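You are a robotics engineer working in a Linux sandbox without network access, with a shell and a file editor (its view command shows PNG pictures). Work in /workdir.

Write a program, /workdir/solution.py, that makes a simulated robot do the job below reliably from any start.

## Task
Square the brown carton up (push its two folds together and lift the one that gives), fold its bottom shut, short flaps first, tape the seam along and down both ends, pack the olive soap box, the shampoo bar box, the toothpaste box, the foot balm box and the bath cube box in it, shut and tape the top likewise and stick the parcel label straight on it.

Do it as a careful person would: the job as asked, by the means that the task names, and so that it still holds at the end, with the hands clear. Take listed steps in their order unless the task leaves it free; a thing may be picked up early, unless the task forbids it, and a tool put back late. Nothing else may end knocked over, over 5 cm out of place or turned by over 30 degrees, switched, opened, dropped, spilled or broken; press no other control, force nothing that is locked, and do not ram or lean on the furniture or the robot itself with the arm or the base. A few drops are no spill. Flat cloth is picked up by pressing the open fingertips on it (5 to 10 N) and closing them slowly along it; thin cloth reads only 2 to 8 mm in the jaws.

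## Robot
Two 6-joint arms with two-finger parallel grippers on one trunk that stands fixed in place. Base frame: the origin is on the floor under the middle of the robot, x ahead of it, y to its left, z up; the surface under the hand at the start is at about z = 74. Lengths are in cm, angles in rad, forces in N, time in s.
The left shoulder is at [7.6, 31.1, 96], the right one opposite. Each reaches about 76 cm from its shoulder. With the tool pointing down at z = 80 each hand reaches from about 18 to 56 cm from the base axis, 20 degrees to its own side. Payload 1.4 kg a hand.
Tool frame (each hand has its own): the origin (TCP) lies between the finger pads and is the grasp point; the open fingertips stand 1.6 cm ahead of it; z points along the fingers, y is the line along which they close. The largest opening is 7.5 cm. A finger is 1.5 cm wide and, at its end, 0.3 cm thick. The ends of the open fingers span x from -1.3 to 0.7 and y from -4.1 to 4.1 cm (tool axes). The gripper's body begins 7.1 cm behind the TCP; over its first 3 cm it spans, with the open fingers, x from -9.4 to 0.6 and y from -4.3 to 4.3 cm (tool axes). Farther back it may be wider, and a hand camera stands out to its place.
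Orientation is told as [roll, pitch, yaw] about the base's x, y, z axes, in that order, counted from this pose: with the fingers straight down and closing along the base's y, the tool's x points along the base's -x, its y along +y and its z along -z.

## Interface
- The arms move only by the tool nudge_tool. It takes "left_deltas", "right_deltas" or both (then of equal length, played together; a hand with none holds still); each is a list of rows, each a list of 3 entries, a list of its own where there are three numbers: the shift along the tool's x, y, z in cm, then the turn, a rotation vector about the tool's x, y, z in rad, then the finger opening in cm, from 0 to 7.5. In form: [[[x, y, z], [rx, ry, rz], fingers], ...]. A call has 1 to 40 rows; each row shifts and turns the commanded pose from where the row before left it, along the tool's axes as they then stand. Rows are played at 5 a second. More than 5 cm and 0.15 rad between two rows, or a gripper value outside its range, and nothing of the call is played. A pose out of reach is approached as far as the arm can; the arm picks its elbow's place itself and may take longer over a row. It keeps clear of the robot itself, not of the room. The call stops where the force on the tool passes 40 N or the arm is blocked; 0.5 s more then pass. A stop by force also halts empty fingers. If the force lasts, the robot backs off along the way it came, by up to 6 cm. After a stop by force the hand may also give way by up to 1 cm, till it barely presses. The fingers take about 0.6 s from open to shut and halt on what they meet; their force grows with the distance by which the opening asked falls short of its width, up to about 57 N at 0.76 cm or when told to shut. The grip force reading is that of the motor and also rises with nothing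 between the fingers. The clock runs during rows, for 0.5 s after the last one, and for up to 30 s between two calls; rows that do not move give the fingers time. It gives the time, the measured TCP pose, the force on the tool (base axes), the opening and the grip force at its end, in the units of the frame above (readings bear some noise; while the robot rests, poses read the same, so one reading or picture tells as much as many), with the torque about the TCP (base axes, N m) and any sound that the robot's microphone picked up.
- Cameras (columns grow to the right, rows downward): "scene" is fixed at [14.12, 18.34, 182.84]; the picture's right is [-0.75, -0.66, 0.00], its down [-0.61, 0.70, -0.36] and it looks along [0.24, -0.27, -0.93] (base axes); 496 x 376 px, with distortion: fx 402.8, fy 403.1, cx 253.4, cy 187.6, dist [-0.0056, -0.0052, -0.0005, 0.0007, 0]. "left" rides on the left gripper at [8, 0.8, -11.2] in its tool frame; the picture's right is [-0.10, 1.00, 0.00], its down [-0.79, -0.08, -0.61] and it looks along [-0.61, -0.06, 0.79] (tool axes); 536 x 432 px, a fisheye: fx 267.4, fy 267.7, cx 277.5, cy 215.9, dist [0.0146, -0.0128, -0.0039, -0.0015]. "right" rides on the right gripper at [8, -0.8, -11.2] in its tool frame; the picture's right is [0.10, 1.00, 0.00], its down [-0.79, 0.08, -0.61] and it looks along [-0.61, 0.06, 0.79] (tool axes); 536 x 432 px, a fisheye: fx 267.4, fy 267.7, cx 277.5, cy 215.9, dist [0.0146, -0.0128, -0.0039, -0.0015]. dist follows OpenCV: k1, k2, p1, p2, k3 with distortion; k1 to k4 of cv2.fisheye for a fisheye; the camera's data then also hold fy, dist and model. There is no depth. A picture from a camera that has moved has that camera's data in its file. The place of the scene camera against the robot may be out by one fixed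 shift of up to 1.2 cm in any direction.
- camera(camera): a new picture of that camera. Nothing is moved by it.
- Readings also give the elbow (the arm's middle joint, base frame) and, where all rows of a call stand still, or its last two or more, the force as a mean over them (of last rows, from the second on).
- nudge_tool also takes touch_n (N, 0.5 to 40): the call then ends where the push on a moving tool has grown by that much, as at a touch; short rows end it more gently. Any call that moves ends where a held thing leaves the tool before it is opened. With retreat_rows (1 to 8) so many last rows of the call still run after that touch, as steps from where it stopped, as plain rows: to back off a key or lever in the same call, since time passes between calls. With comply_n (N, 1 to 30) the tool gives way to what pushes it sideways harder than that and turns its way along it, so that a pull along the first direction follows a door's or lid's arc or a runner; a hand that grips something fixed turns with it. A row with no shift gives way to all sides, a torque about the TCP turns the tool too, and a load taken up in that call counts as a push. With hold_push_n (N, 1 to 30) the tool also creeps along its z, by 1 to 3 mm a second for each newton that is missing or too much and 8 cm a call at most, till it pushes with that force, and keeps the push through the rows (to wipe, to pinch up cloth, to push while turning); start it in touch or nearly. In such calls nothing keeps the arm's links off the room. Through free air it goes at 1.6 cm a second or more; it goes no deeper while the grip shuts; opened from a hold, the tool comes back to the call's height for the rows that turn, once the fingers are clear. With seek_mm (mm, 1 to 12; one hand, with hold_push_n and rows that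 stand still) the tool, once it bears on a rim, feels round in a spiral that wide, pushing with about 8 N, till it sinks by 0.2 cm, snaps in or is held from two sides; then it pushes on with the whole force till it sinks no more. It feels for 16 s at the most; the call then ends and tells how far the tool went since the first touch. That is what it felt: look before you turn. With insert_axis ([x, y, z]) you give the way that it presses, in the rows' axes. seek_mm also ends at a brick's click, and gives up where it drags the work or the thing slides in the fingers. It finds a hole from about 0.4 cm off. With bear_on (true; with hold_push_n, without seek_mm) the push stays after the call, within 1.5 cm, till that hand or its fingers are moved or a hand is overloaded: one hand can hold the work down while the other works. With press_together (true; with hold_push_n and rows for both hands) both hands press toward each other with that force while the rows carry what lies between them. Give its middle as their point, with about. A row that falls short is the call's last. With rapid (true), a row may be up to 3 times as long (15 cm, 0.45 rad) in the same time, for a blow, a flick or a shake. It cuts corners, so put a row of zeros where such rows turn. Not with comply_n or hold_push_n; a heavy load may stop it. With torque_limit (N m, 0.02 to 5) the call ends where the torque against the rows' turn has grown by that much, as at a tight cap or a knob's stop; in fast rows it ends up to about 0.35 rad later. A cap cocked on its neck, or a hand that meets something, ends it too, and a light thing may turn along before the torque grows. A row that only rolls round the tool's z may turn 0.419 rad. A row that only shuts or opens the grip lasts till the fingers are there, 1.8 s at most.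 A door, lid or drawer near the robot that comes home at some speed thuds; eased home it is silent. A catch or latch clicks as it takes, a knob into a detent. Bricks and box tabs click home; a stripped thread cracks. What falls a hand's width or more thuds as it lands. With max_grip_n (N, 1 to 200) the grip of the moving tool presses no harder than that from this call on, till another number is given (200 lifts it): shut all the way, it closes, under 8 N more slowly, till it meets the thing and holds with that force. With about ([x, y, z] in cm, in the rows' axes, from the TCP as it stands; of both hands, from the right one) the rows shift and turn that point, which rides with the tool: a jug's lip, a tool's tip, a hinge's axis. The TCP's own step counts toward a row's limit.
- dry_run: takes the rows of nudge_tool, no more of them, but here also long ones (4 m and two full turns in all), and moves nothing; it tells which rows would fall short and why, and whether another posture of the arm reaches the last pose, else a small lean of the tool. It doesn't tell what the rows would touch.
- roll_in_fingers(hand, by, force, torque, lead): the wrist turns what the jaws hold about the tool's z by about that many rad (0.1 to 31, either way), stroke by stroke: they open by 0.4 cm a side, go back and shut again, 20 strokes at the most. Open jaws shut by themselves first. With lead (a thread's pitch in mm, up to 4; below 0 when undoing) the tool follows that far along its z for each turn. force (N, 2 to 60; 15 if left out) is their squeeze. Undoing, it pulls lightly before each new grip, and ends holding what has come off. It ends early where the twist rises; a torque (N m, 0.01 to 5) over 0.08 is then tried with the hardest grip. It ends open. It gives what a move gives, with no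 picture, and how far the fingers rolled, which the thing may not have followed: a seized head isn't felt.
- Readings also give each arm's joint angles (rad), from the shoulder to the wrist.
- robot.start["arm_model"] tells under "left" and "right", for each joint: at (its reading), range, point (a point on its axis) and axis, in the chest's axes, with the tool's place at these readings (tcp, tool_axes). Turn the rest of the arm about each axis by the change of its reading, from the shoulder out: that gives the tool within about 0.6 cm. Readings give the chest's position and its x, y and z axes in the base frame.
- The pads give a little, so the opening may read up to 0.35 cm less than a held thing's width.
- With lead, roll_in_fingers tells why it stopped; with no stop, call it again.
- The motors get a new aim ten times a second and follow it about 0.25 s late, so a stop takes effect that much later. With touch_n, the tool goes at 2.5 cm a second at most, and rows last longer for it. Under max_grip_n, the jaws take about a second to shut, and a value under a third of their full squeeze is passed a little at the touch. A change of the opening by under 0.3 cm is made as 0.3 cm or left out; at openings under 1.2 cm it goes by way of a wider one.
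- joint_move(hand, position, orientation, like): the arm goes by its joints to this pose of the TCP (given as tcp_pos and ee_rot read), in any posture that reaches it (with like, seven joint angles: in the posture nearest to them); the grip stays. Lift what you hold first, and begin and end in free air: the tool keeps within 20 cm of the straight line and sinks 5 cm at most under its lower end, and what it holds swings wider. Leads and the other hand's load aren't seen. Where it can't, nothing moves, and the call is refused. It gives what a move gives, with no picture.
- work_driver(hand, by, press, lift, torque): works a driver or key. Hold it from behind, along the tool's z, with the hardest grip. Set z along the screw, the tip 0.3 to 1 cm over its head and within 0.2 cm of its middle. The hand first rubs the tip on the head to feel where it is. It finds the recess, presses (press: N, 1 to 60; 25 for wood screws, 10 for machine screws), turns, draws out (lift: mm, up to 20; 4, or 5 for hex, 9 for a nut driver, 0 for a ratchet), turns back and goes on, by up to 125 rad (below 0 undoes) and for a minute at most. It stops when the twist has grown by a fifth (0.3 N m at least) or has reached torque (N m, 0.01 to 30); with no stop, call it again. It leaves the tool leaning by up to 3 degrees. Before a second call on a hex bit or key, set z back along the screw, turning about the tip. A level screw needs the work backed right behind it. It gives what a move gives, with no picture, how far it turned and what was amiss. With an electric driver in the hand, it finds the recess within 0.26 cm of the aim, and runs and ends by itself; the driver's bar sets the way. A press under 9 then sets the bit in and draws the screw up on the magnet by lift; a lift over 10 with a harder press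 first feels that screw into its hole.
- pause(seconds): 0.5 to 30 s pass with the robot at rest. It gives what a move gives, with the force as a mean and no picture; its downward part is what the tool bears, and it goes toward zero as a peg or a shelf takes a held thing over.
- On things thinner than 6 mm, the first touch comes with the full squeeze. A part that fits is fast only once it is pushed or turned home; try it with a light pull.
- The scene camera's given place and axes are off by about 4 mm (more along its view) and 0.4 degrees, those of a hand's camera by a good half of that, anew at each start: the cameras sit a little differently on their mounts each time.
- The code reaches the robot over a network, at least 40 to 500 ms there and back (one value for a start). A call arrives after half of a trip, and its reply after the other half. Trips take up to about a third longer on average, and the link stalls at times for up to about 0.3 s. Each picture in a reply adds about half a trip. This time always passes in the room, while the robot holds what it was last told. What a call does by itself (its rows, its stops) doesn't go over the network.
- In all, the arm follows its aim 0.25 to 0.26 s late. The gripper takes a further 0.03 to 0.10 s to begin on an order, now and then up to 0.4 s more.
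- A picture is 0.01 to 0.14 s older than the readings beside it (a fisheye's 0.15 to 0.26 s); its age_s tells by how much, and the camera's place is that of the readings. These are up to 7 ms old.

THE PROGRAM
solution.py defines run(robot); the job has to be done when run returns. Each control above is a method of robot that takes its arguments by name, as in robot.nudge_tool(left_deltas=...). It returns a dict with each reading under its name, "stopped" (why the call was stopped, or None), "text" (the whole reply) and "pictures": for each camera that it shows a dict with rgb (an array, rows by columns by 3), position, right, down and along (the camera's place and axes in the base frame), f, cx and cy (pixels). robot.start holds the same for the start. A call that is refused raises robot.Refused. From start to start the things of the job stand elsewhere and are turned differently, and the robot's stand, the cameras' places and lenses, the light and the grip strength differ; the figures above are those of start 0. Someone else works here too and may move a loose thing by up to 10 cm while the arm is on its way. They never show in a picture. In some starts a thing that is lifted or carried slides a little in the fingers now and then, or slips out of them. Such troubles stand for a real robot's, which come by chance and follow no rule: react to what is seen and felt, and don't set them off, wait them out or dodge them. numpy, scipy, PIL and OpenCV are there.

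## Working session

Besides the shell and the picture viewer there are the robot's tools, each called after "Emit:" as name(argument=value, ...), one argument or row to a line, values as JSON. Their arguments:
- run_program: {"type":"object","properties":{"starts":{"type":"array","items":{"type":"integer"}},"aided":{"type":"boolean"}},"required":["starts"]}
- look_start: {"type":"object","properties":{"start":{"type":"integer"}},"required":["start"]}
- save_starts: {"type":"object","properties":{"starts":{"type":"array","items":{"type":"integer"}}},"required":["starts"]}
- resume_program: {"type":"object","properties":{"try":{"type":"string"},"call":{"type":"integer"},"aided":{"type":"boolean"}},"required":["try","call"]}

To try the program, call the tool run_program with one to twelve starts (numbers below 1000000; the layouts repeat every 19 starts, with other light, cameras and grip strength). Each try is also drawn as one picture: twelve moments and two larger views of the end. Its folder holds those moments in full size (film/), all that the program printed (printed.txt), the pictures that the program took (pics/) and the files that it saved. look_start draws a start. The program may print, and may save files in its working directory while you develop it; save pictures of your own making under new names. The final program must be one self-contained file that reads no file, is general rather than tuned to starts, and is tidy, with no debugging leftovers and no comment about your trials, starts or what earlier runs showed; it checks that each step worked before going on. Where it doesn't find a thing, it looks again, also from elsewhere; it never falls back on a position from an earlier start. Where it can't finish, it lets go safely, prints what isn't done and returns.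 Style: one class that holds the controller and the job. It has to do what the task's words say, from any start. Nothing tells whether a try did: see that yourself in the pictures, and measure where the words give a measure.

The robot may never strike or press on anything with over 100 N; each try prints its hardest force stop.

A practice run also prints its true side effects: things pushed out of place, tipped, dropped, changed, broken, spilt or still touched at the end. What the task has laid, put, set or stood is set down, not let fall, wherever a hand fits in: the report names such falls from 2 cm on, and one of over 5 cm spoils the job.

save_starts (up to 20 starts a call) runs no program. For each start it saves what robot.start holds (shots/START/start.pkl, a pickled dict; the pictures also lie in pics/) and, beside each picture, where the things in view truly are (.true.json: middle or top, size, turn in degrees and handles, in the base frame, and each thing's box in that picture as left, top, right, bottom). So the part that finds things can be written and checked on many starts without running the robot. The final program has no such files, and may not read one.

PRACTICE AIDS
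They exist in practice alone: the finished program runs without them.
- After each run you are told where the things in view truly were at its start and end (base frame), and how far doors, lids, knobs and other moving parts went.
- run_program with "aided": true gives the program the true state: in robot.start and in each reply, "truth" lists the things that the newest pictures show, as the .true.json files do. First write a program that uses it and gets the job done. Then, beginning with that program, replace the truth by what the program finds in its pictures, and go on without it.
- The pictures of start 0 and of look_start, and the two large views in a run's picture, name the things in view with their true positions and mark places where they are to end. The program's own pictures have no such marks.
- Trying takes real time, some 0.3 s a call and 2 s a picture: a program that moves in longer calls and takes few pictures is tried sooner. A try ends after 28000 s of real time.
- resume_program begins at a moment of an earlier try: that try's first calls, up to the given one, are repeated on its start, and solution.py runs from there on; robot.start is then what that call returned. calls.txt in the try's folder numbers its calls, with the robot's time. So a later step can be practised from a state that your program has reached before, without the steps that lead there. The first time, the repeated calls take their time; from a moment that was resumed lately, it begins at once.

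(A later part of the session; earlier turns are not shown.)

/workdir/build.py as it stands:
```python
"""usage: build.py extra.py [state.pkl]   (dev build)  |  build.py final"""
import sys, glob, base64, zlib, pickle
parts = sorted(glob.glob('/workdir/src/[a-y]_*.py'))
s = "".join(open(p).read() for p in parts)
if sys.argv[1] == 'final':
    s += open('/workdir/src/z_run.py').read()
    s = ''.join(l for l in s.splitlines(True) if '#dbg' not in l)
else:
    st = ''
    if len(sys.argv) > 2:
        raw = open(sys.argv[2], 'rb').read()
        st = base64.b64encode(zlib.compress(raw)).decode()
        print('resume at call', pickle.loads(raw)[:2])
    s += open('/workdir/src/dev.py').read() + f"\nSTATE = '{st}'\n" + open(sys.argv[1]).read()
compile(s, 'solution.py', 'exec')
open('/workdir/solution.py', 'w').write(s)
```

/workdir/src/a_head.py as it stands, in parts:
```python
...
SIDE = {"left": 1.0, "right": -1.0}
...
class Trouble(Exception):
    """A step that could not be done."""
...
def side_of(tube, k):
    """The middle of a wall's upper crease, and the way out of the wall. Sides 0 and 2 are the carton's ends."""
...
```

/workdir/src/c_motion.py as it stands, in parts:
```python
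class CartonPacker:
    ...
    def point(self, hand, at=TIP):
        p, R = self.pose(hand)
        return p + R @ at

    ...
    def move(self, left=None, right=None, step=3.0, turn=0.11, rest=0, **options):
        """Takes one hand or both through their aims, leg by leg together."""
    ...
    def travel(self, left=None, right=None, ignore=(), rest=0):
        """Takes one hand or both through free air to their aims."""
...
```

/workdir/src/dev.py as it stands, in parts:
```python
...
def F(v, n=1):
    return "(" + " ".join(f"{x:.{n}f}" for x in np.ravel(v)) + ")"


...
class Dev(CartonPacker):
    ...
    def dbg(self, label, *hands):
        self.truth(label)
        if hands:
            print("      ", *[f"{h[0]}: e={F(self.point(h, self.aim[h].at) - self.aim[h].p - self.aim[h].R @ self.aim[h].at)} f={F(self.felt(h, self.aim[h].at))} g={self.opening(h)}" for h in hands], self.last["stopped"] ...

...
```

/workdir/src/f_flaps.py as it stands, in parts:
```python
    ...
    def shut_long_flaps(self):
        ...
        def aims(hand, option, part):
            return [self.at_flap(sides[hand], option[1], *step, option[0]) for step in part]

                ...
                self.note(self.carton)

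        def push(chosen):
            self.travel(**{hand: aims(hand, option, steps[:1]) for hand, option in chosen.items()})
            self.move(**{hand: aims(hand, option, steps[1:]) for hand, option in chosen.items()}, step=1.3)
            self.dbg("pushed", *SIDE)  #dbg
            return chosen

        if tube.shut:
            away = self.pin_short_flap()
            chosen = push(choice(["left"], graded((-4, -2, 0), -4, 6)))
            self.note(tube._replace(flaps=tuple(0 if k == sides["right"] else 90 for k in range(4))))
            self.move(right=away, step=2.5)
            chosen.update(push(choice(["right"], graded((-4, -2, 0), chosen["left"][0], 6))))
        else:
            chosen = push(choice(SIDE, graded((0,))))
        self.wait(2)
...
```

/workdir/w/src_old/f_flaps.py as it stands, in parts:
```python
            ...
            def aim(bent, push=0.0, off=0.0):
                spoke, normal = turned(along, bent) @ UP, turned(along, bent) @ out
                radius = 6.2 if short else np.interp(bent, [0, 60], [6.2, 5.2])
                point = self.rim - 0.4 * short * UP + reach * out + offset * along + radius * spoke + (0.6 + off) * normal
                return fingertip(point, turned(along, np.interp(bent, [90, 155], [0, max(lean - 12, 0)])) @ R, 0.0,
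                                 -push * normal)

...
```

View /workdir/w/m.png

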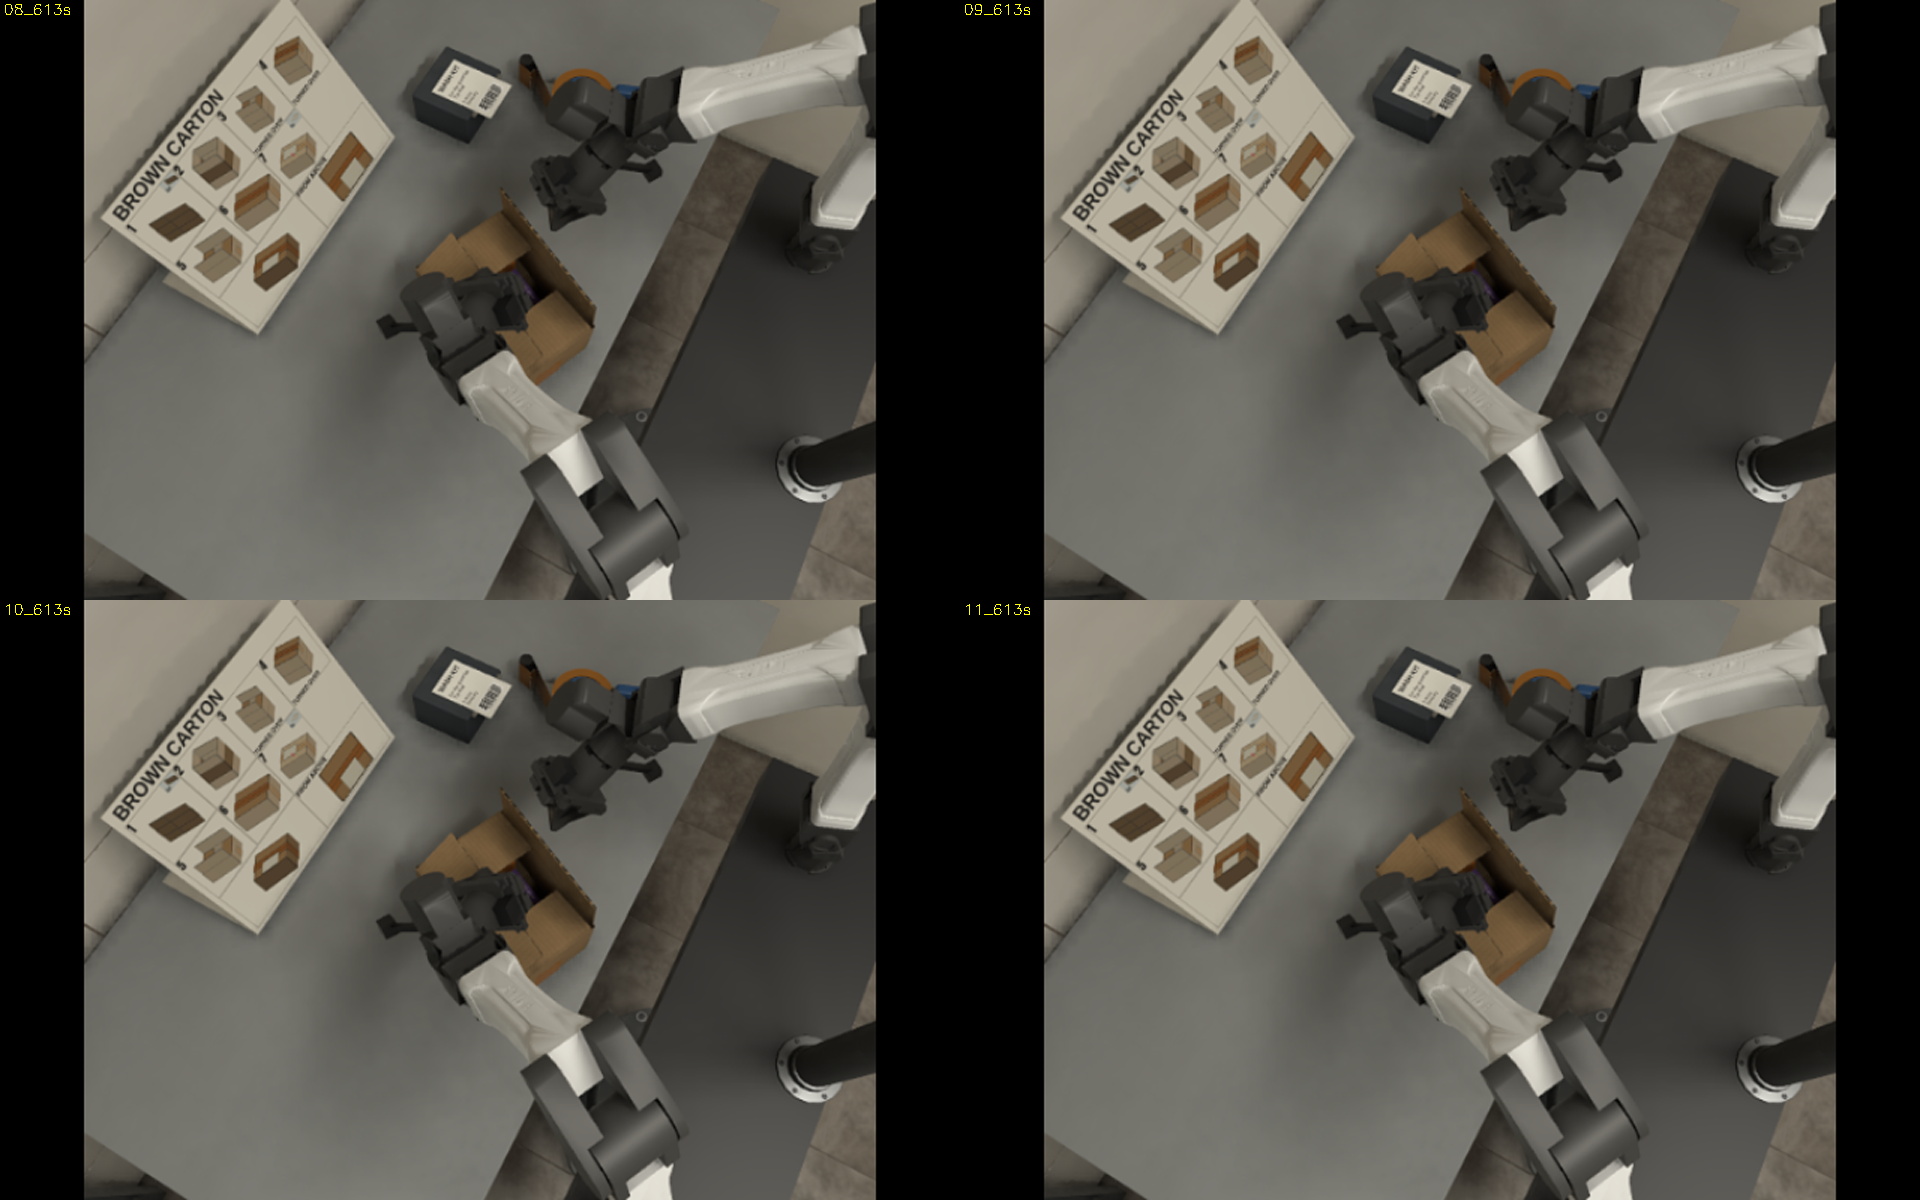

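```bash
cd /workdir && python3 - <<'EOF'
p='src/f_flaps.py'; s=open(p).read()
old=s[s.index("        def push(chosen):"):s.index("        if tube.shut:")]
new='''        def reached(hand):
            crease, out = side_of(tube, sides[hand])
            spoke = self.point(hand, self.aim[hand].at) - crease
            print("      ", hand, "r", F(np.hypot(spoke @ out, spoke[2])), "angle", F(np.degrees(np.arctan2(0.2 - spoke @ out, spoke[2]))))  #dbg
            return np.degrees(np.arctan2(0.2 - spoke @ out, spoke[2]))

        def push(chosen):
            self.travel(**{hand: aims(hand, option, steps[:1]) for hand, option in chosen.items()})
            part, bent, more = steps[1:4], 0.0, 0.0
            while bent < 70:
                self.move(**{hand: aims(hand, option, part) for hand, option in chosen.items()}, step=1.5)
                self.dbg("pushing", *chosen)  #dbg
                before, bent = bent, np.mean([reached(hand) for hand in chosen])
                more += 2.0 * (bent < before + 9)
                if more > 8:
                    raise Trouble("a long flap does not go in")
                part = [(min(bent + 18, 90), 7 + bent / 25 + more, 0)]
            self.move(**{hand: aims(hand, option, steps[-2:]) for hand, option in chosen.items()}, step=1.5)
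            self.dbg("pushed", *SIDE)  #dbg
            return chosen

'''
s=s.replace(old,new)
open(p,'w').write(s)
EOF
python3 build.py w/e35.py runs/062_start17/state_swung2.pkl && time python3 w/dry.py 2>&1 | grep -v ": e=\|  R" | head -15
```

```text
resume at call (246, 'swung2')
   choose hold the short flap down [(np.float64(-0.62), 'right', (0, -20, 0))]
   choose fold a long flap [(np.float64(-1.52), 'left', (-4, (180, 50, 45)))]
       left r (6.2) angle (10.0)
       left r (5.9) angle (27.8)
       left r (5.7) angle (45.2)
       left r (5.5) angle (62.0)
       left r (5.4) angle (78.4)
   choose fold a long flap [(np.float64(-0.08), 'right', (-4, (165, 40, 0)))]
       right r (6.2) angle (10.0)
       right r (5.9) angle (27.8)
       right r (5.7) angle (45.2)
       right r (5.5) angle (62.0)
       right r (5.4) angle (78.4)
  see carton (40.0 -6.4 79.3) yaw -30 shear 90 flaps (90 50 90 50) | expected (40.0 -6.4 79.3) -30 90
== longs2
real	0m6.461s
user	0m6.309s
sys	0m0.171s
```

```bash
cd /workdir; ls; ls src w runs | head -150
```

```text
build.py
pics
runs
shots
solution.py
src
start0
w
runs:
002_start0
003_start0
004_start0
005_start1
005_start15
005_start16
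005_start18
006_start17
007_start18
008_start18
009_start18
010_start18
011_start18
012_start18
013_start17
014_start17
015_start17
016_start17
017_start17
018_start17
019_start17
020_start17
021_start17
022_start17
023_start17
024_start17
025_start17
026_start9
027_start9
028_start9
029_start9
030_start9
031_start17
032_start17
033_start17
034_start28
034_start36
034_start55
035_start17
036_start17
037_start17
038_start17
039_start17
040_start17
041_start17
042_start17
043_start17
044_start17
045_start17
046_start17
047_start17
048_start17
049_start17
050_start17
051_start17
052_start17
053_start17
054_start17
055_start17
056_start17
057_start17
058_start17
059_start17
060_start17
061_start17
062_start17
063_start17
064_start17

src:
a_head.py
c_motion.py
dev.py
e_job.py
f_flaps.py
g_boxes.py

w:
all0.png
all1.png
base.py
board.png
cam.py
dev.py
dry.py
e1.py
e10.py
e11.py
e12.py
e13.py
e14.py
e15.py
e16.py
e17.py
e18.py
e19.py
e2.py
e20.py
e21.py
e22.py
e23.py
e24.py
e25.py
e26.py
e27.py
e28.py
e29.py
e3.py
e30.py
e31.py
e32.py
e33.py
e34.py
e35.py
e4.py
e5.py
e6.py
e7.py
e8.py
e9.py
gun.py
kin.py
look.py
m.png
m2.png
mont.py
off.py
r0.png
s0.png
s1.py
s10.py
s11.py
s12.py
s2.py
s3.py
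s4.py
s5.py
s6.py
s7.py
s8.py
s9.py
src_old
t1.py
t2.py
t3.py
t4.py
t5.py
```

```bash
cd /workdir; cat src/a_head.py; cat build.py
```

```text
"""Makes up a flat carton, tapes its bottom, packs five boxes, tapes its top and labels it."""
import itertools
import re
from collections import namedtuple

import cv2
import numpy as np
from scipy import ndimage
from scipy.optimize import least_squares, minimize
from scipy.spatial.transform import Rotation

# ---- the robot (cm, N, rad; angles whose names end in _deg or that go to `turned` are degrees) ----
UP = np.array([0.0, 0.0, 1.0])
AHEAD = np.array([1.0, 0.0, 0.0])
SIDE = {"left": 1.0, "right": -1.0}
OTHER = {"left": "right", "right": "left"}
TOOL_DOWN = np.diag([-1.0, 1.0, -1.0])
LIMITS = np.array([[-2.58, 3.01], [-1.53, 2.05], [0.04, 3.05], [-1.53, 1.53], [0.04, 3.10], [-2.05, 2.05]])
STIFFNESS = np.array([80.0, 80.0, 80.0, 10.0, 10.0, 10.0]) * 100  # N cm / rad
PARKED = np.array([-1.25, -0.1, 1.5, 1.35, 1.57, 0.0])
TIP = np.array([-0.25, 0.0, 1.6])  # between the fingertips, tool axes
TABLE = 74.0

# A tool pose with the finger opening, and the force that the tool is to put on things at its point `at`.
Aim = namedtuple("Aim", "p R gap push at", defaults=(None,) * 5)
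Block = namedtuple("Block", "centre R half")
Load = namedtuple("Load", "balls centre weight")
# The carton: the middle of its walls; axes along its length, its width and up to the flaps that are next to be shut;
# the angle between its walls; whether the other end is shut; how far the next flaps are bent in, side by side.
Tube = namedtuple("Tube", "centre R shear shut flaps")

# ---- the things ----
LONG, WIDE, FLAP, CARD = 11.5, 8.0, 8.0, 0.35  # the carton's half length and half width inside, a flap, the card
HINGE = (4.7, 5.1)  # the creases of the short and the long flaps, from the middle of the walls
CARTON = ("carton", "walls", "short flaps", "long flaps")
BOXES = {"olive soap box": (8.2, 5.4, 3.0), "shampoo bar box": (5.8, 5.6, 3.0), "toothpaste box": (12.5, 3.6, 3.0),
         "foot balm box": (5.2, 5.0, 3.6), "bath cube box": (8.5, 4.6, 3.2)}
# Where the boxes go, in this order: how far toward the carton's left end, on which side of its middle, the inner
# edge's distance from that, how far the box leans when it is let go, and on how high a box it lies.
PLACES = {"shampoo bar box": (-8.2, 1, 1.3, 24, 0), "foot balm box": (-8.5, -1, 0.5, 14, 0),
          "olive soap box": (-0.7, 1, 1.4, 22, 0), "bath cube box": (-0.7, -1, 0.5, 12, 0),
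          "toothpaste box": (-3.5, 1, 1.6, 12, 3.0)}
GUN_GRIP = np.array([-5.6, -1.66, -0.3])  # in the gun's axes: x to its nose, y to its roll, z off its side plate
GUN_ROLLER = np.array([14.15, -4.8, 0.0])
GUN_HALF = np.array([15.35, 6.25, 2.9])


class Trouble(Exception):
    """A step that could not be done."""


def unit(v):
    v = np.asarray(v, float)
    return v / np.linalg.norm(v, axis=-1, keepdims=True)


def turned(axis, degrees):
    return cv2.Rodrigues(unit(axis) * np.radians(degrees))[0]


def rotvec(R):
    return Rotation.from_matrix(R).as_rotvec()


def heading(degrees):
    return np.array([np.cos(np.radians(degrees)), np.sin(np.radians(degrees)), 0.0])


def bearing(v):
    return float(np.degrees(np.arctan2(v[1], v[0])))


def wrapped(degrees, period=360.0):
    return (degrees + period / 2) % period - period / 2


def frame(z, x):
    """Axes with this z, and x as near the given one as can be."""
    z = unit(z)
    x = unit(np.asarray(x, float) - np.dot(x, z) * z)
    return np.column_stack([x, np.cross(z, x), z])


def leaning(toward, degrees, x):
    """Axes of a tool that points down, but by so many degrees toward a level direction."""
    return frame(unit(toward) * np.sin(np.radians(degrees)) - UP * np.cos(np.radians(degrees)), x)


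def tilted(spin, forward, sideways, ahead=AHEAD):
    """Axes of a tool with its x spun from a level direction, that points so far along it and to the left of it."""
    down = frame(-UP, turned(UP, spin) @ ahead)
    return turned(ahead, sideways) @ turned(np.cross(ahead, UP), forward) @ down


def blended(a, b, t):
    return a @ cv2.Rodrigues(rotvec(a.T @ b) * t)[0]


def graded(values, best=0.0, per=np.inf):
    """Values to choose from, each with a cost that grows away from the best."""
    return [(abs(value - best) / per, value) for value in values]


def choices(*lists):
    return sorted(((sum(cost for cost, _ in pick), tuple(value for _, value in pick))
                   for pick in itertools.product(*lists)), key=lambda choice: choice[0])


FLAP_POSTURES = choices(graded(range(90, 271, 15), 180, 300), graded(range(0, 51, 10), 40, 50),
                        graded(range(-45, 46, 15), 0, 60))


def fingertip(point, R, gap=None, push=None, at=TIP):
    """The aim that puts the tool's point `at` on `point`."""
    return Aim(np.asarray(point, float) - R @ at, R, gap, push, at)


def dot(a, b):
    return np.sum(a * b, axis=-1)


def inverse_kinematics(hand, p, R):
    """Joint angles for tool poses, and how far they are from any limit (below zero: out of reach)."""
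    s = SIDE[hand]
    x, z = R[..., 0], R[..., 2]
    w = p - 4.4 * x - 16.62 * z - np.array([6.0, 30.0 * s, 96.0])
    swing = np.arctan2(w[..., 1], w[..., 0])
    out = np.stack([np.cos(swing), np.sin(swing), 0 * swing], -1)
    pitch = (np.arctan2(dot(z, out), z[..., 2]) + np.pi / 2) % (2 * np.pi) - np.pi / 2
    r = dot(w, out) - 2.0 - 7.4 * np.sin(pitch)
    h = w[..., 2] - 7.4 * np.cos(pitch)
    upper, fore, crank = 26.4, np.hypot(6.0, 24.5), np.arctan2(6.0, 24.5)
    span = np.hypot(r, h)
    bend = np.arccos(np.clip((span ** 2 - upper ** 2 - fore ** 2) / (2 * upper * fore), -1, 1))
    shoulder = np.arctan2(r, h) - np.arctan2(fore * np.sin(bend), upper + fore * np.cos(bend))
    across = np.cos(pitch)[..., None] * out - np.sin(pitch)[..., None] * UP
    q = np.stack([-s * swing, shoulder, bend + crank, pitch - shoulder - bend - crank,
                  np.arccos(np.clip(-s * dot(z, np.cross(UP, out)), -1, 1)),
                  -s * np.arctan2(dot(np.cross(across, x), z), dot(across, x))], -1)
    margin = np.minimum(q - LIMITS[:, 0], LIMITS[:, 1] - q).min(-1)
    return q, np.minimum(margin, np.minimum((upper + fore - span) / 10, np.sin(q[..., 4]) - 0.12))


def chain(hand, q):
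    """Points and axes of the six joints, and the tool's pose, for joint angles."""
    s = SIDE[hand]
    q = np.asarray(q, float)[..., None]
    swing = -s * q[..., 0, :]
    out = np.concatenate([np.cos(swing), np.sin(swing), 0 * swing], -1)
    side = np.cross(UP, out)

    def along(angle):
        return np.sin(angle) * out + np.cos(angle) * UP

    fore = q[..., 1, :] + q[..., 2, :]
    pitch = fore + q[..., 3, :]
    base = np.array([6.0, 30.0 * s, 96.0]) + 0 * out
    shoulder = base + 2 * out
    elbow = shoulder + 26.4 * along(q[..., 1, :])
    knuckle = elbow + 24.5 * along(fore) - 6 * along(fore + np.pi / 2)
    wrist = knuckle + 7.4 * along(pitch)
    across = along(pitch + np.pi / 2)
    z = -s * np.cos(q[..., 4, :]) * side + np.sin(q[..., 4, :]) * along(pitch)
    x = np.cos(q[..., 5, :]) * across - s * np.sin(q[..., 5, :]) * np.cross(z, across)
    points = np.stack([base, shoulder, elbow, knuckle, wrist, wrist], -2)
    axes = np.stack([-s * UP + 0 * out, side, side, side, -s * across, -s * z], -2)
    return points, axes, wrist + 4.4 * x + 16.62 * z, np.stack([x, np.cross(z, x), z], -1)


def joint_torques(hand, q, point, force):
    points, axes = chain(hand, q)[:2]
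    return np.cross(axes, point - points) @ force


def hand_balls(gap):
    """The gripper with its camera as balls (x, y, z, radius) in tool axes."""
    balls = [(-4.4, 0, z, 3.0) for z in (-11.5, -14.5, -17.5)]
    balls += [(x, y, -8.0, 1.6) for x in (-7.9, -5.6, -3.2, -0.9) for y in (-3.3, -1.1, 1.1, 3.3)]
    balls += [(9.0, 0, -11.7, 1.8), (6.5, 0, -12.5, 1.2), (4.0, 0, -13.0, 1.5), (1.2, 0, -13.5, 1.9)]
    for z, back, thick in ((1.3, -1.1, 0.4), (0.2, -1.9, 0.7), (-1.0, -3.0, 1.0), (-2.4, -4.3, 1.5),
                           (-4.0, -5.9, 2.3), (-5.6, -8.6, 3.0)):
        r = thick / 2
        for x in np.linspace(back + r, 0.6 - r, 2 if z > 0 else 3):
            balls += [(x, side * (gap / 2 + r), z, r) for side in (-1, 1)]
    return np.array(balls)


def arm_balls(hand, q, tool):
    """Centres and radii of balls that cover an arm and what is given in its tool axes."""
    points, axes, p, R = chain(hand, q)
    shoulder, elbow, knuckle, wrist = (points[..., k, :] for k in (1, 2, 3, 4))
    outward = SIDE[hand] * axes[..., 4, :]
    crank = np.cross(unit(knuckle - elbow), axes[..., 2, :])
    links = [(shoulder + (elbow - shoulder) * t, 4.5) for t in (0.4, 0.6, 0.8, 1.0)]
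    links += [(elbow + (knuckle - elbow) * t + crank * 5 * (1 - t), 4.0) for t in (0.15, 0.35, 0.55, 0.7, 0.85, 1.0)]
    links += [(wrist, 3.7), (wrist + 4.0 * outward, 3.9), (wrist + 7.0 * outward, 3.9)]
    centres = np.concatenate([np.stack([c for c, _ in links], -2),
                              p[..., None, :] + tool[:, :3] @ np.swapaxes(R, -1, -2)], -2)
    return centres, np.concatenate([[r for _, r in links], tool[:, 3]])


def block_distance(block, points):
    beyond = np.abs((points - block.centre) @ block.R) - block.half
    return np.linalg.norm(np.maximum(beyond, 0), axis=-1) + np.minimum(beyond.max(-1), 0)

def side_of(tube, k):
    """The middle of a wall's upper crease, and the way out of the wall. Sides 0 and 2 are the carton's ends."""
    slant = heading(tube.shear)
    sign = 1 if k < 2 else -1
    out = sign * (np.array([0.0, 1.0, 0.0]) if k % 2 else np.cross(slant, UP))
    middle = sign * (WIDE * slant if k % 2 else LONG * AHEAD) + out * CARD / 2
    return tube.centre + tube.R @ (middle + HINGE[k % 2] * UP), tube.R @ out


def flap_of(tube, k, bent=None, end=1):
    """A flap at the upper end (1) or the lower one (-1)."""
    crease, out = side_of(tube, k)
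    axis = end * tube.R[:, 2]
    R = turned(np.cross(out, axis), tube.flaps[k] if bent is None else bent) @ frame(axis, out)
    crease = crease + (1 - end) * HINGE[k % 2] * axis
    return Block(crease + R[:, 2] * FLAP / 2, R, np.array([CARD / 2, (WIDE - CARD, LONG)[k % 2], FLAP / 2]))


def panels(tube):
    """The four walls, the four lower flaps and the four upper ones."""
    walls = [Block(crease - HINGE[k % 2] * tube.R[:, 2], frame(tube.R[:, 2], out),
                   np.array([CARD / 2, (WIDE, LONG)[k % 2], HINGE[k % 2]]))
             for k, (crease, out) in enumerate(side_of(tube, k) for k in range(4))]
    return walls + [flap_of(tube, k, 90 * tube.shut, -1) for k in range(4)] + [flap_of(tube, k) for k in range(4)]


def corners(blocks):
    signs = np.array(list(itertools.product((-1, 1), repeat=3)))
    return np.vstack([block.centre + (signs * block.half) @ block.R.T for block in blocks])


def on_table(tube, lift=0.0):
    return tube._replace(centre=tube.centre + (TABLE + lift - corners(panels(tube))[:, 2].min()) * UP)


"""usage: build.py extra.py [state.pkl]   (dev build)  |  build.py final"""
import sys, glob, base64, zlib, pickle
parts = sorted(glob.glob('/workdir/src/[a-y]_*.py'))
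s = "".join(open(p).read() for p in parts)
if sys.argv[1] == 'final':
    s += open('/workdir/src/z_run.py').read()
    s = ''.join(l for l in s.splitlines(True) if '#dbg' not in l)
else:
    st = ''
    if len(sys.argv) > 2:
        raw = open(sys.argv[2], 'rb').read()
        st = base64.b64encode(zlib.compress(raw)).decode()
        print('resume at call', pickle.loads(raw)[:2])
    s += open('/workdir/src/dev.py').read() + f"\nSTATE = '{st}'\n" + open(sys.argv[1]).read()
compile(s, 'solution.py', 'exec')
open('/workdir/solution.py', 'w').write(s)
```

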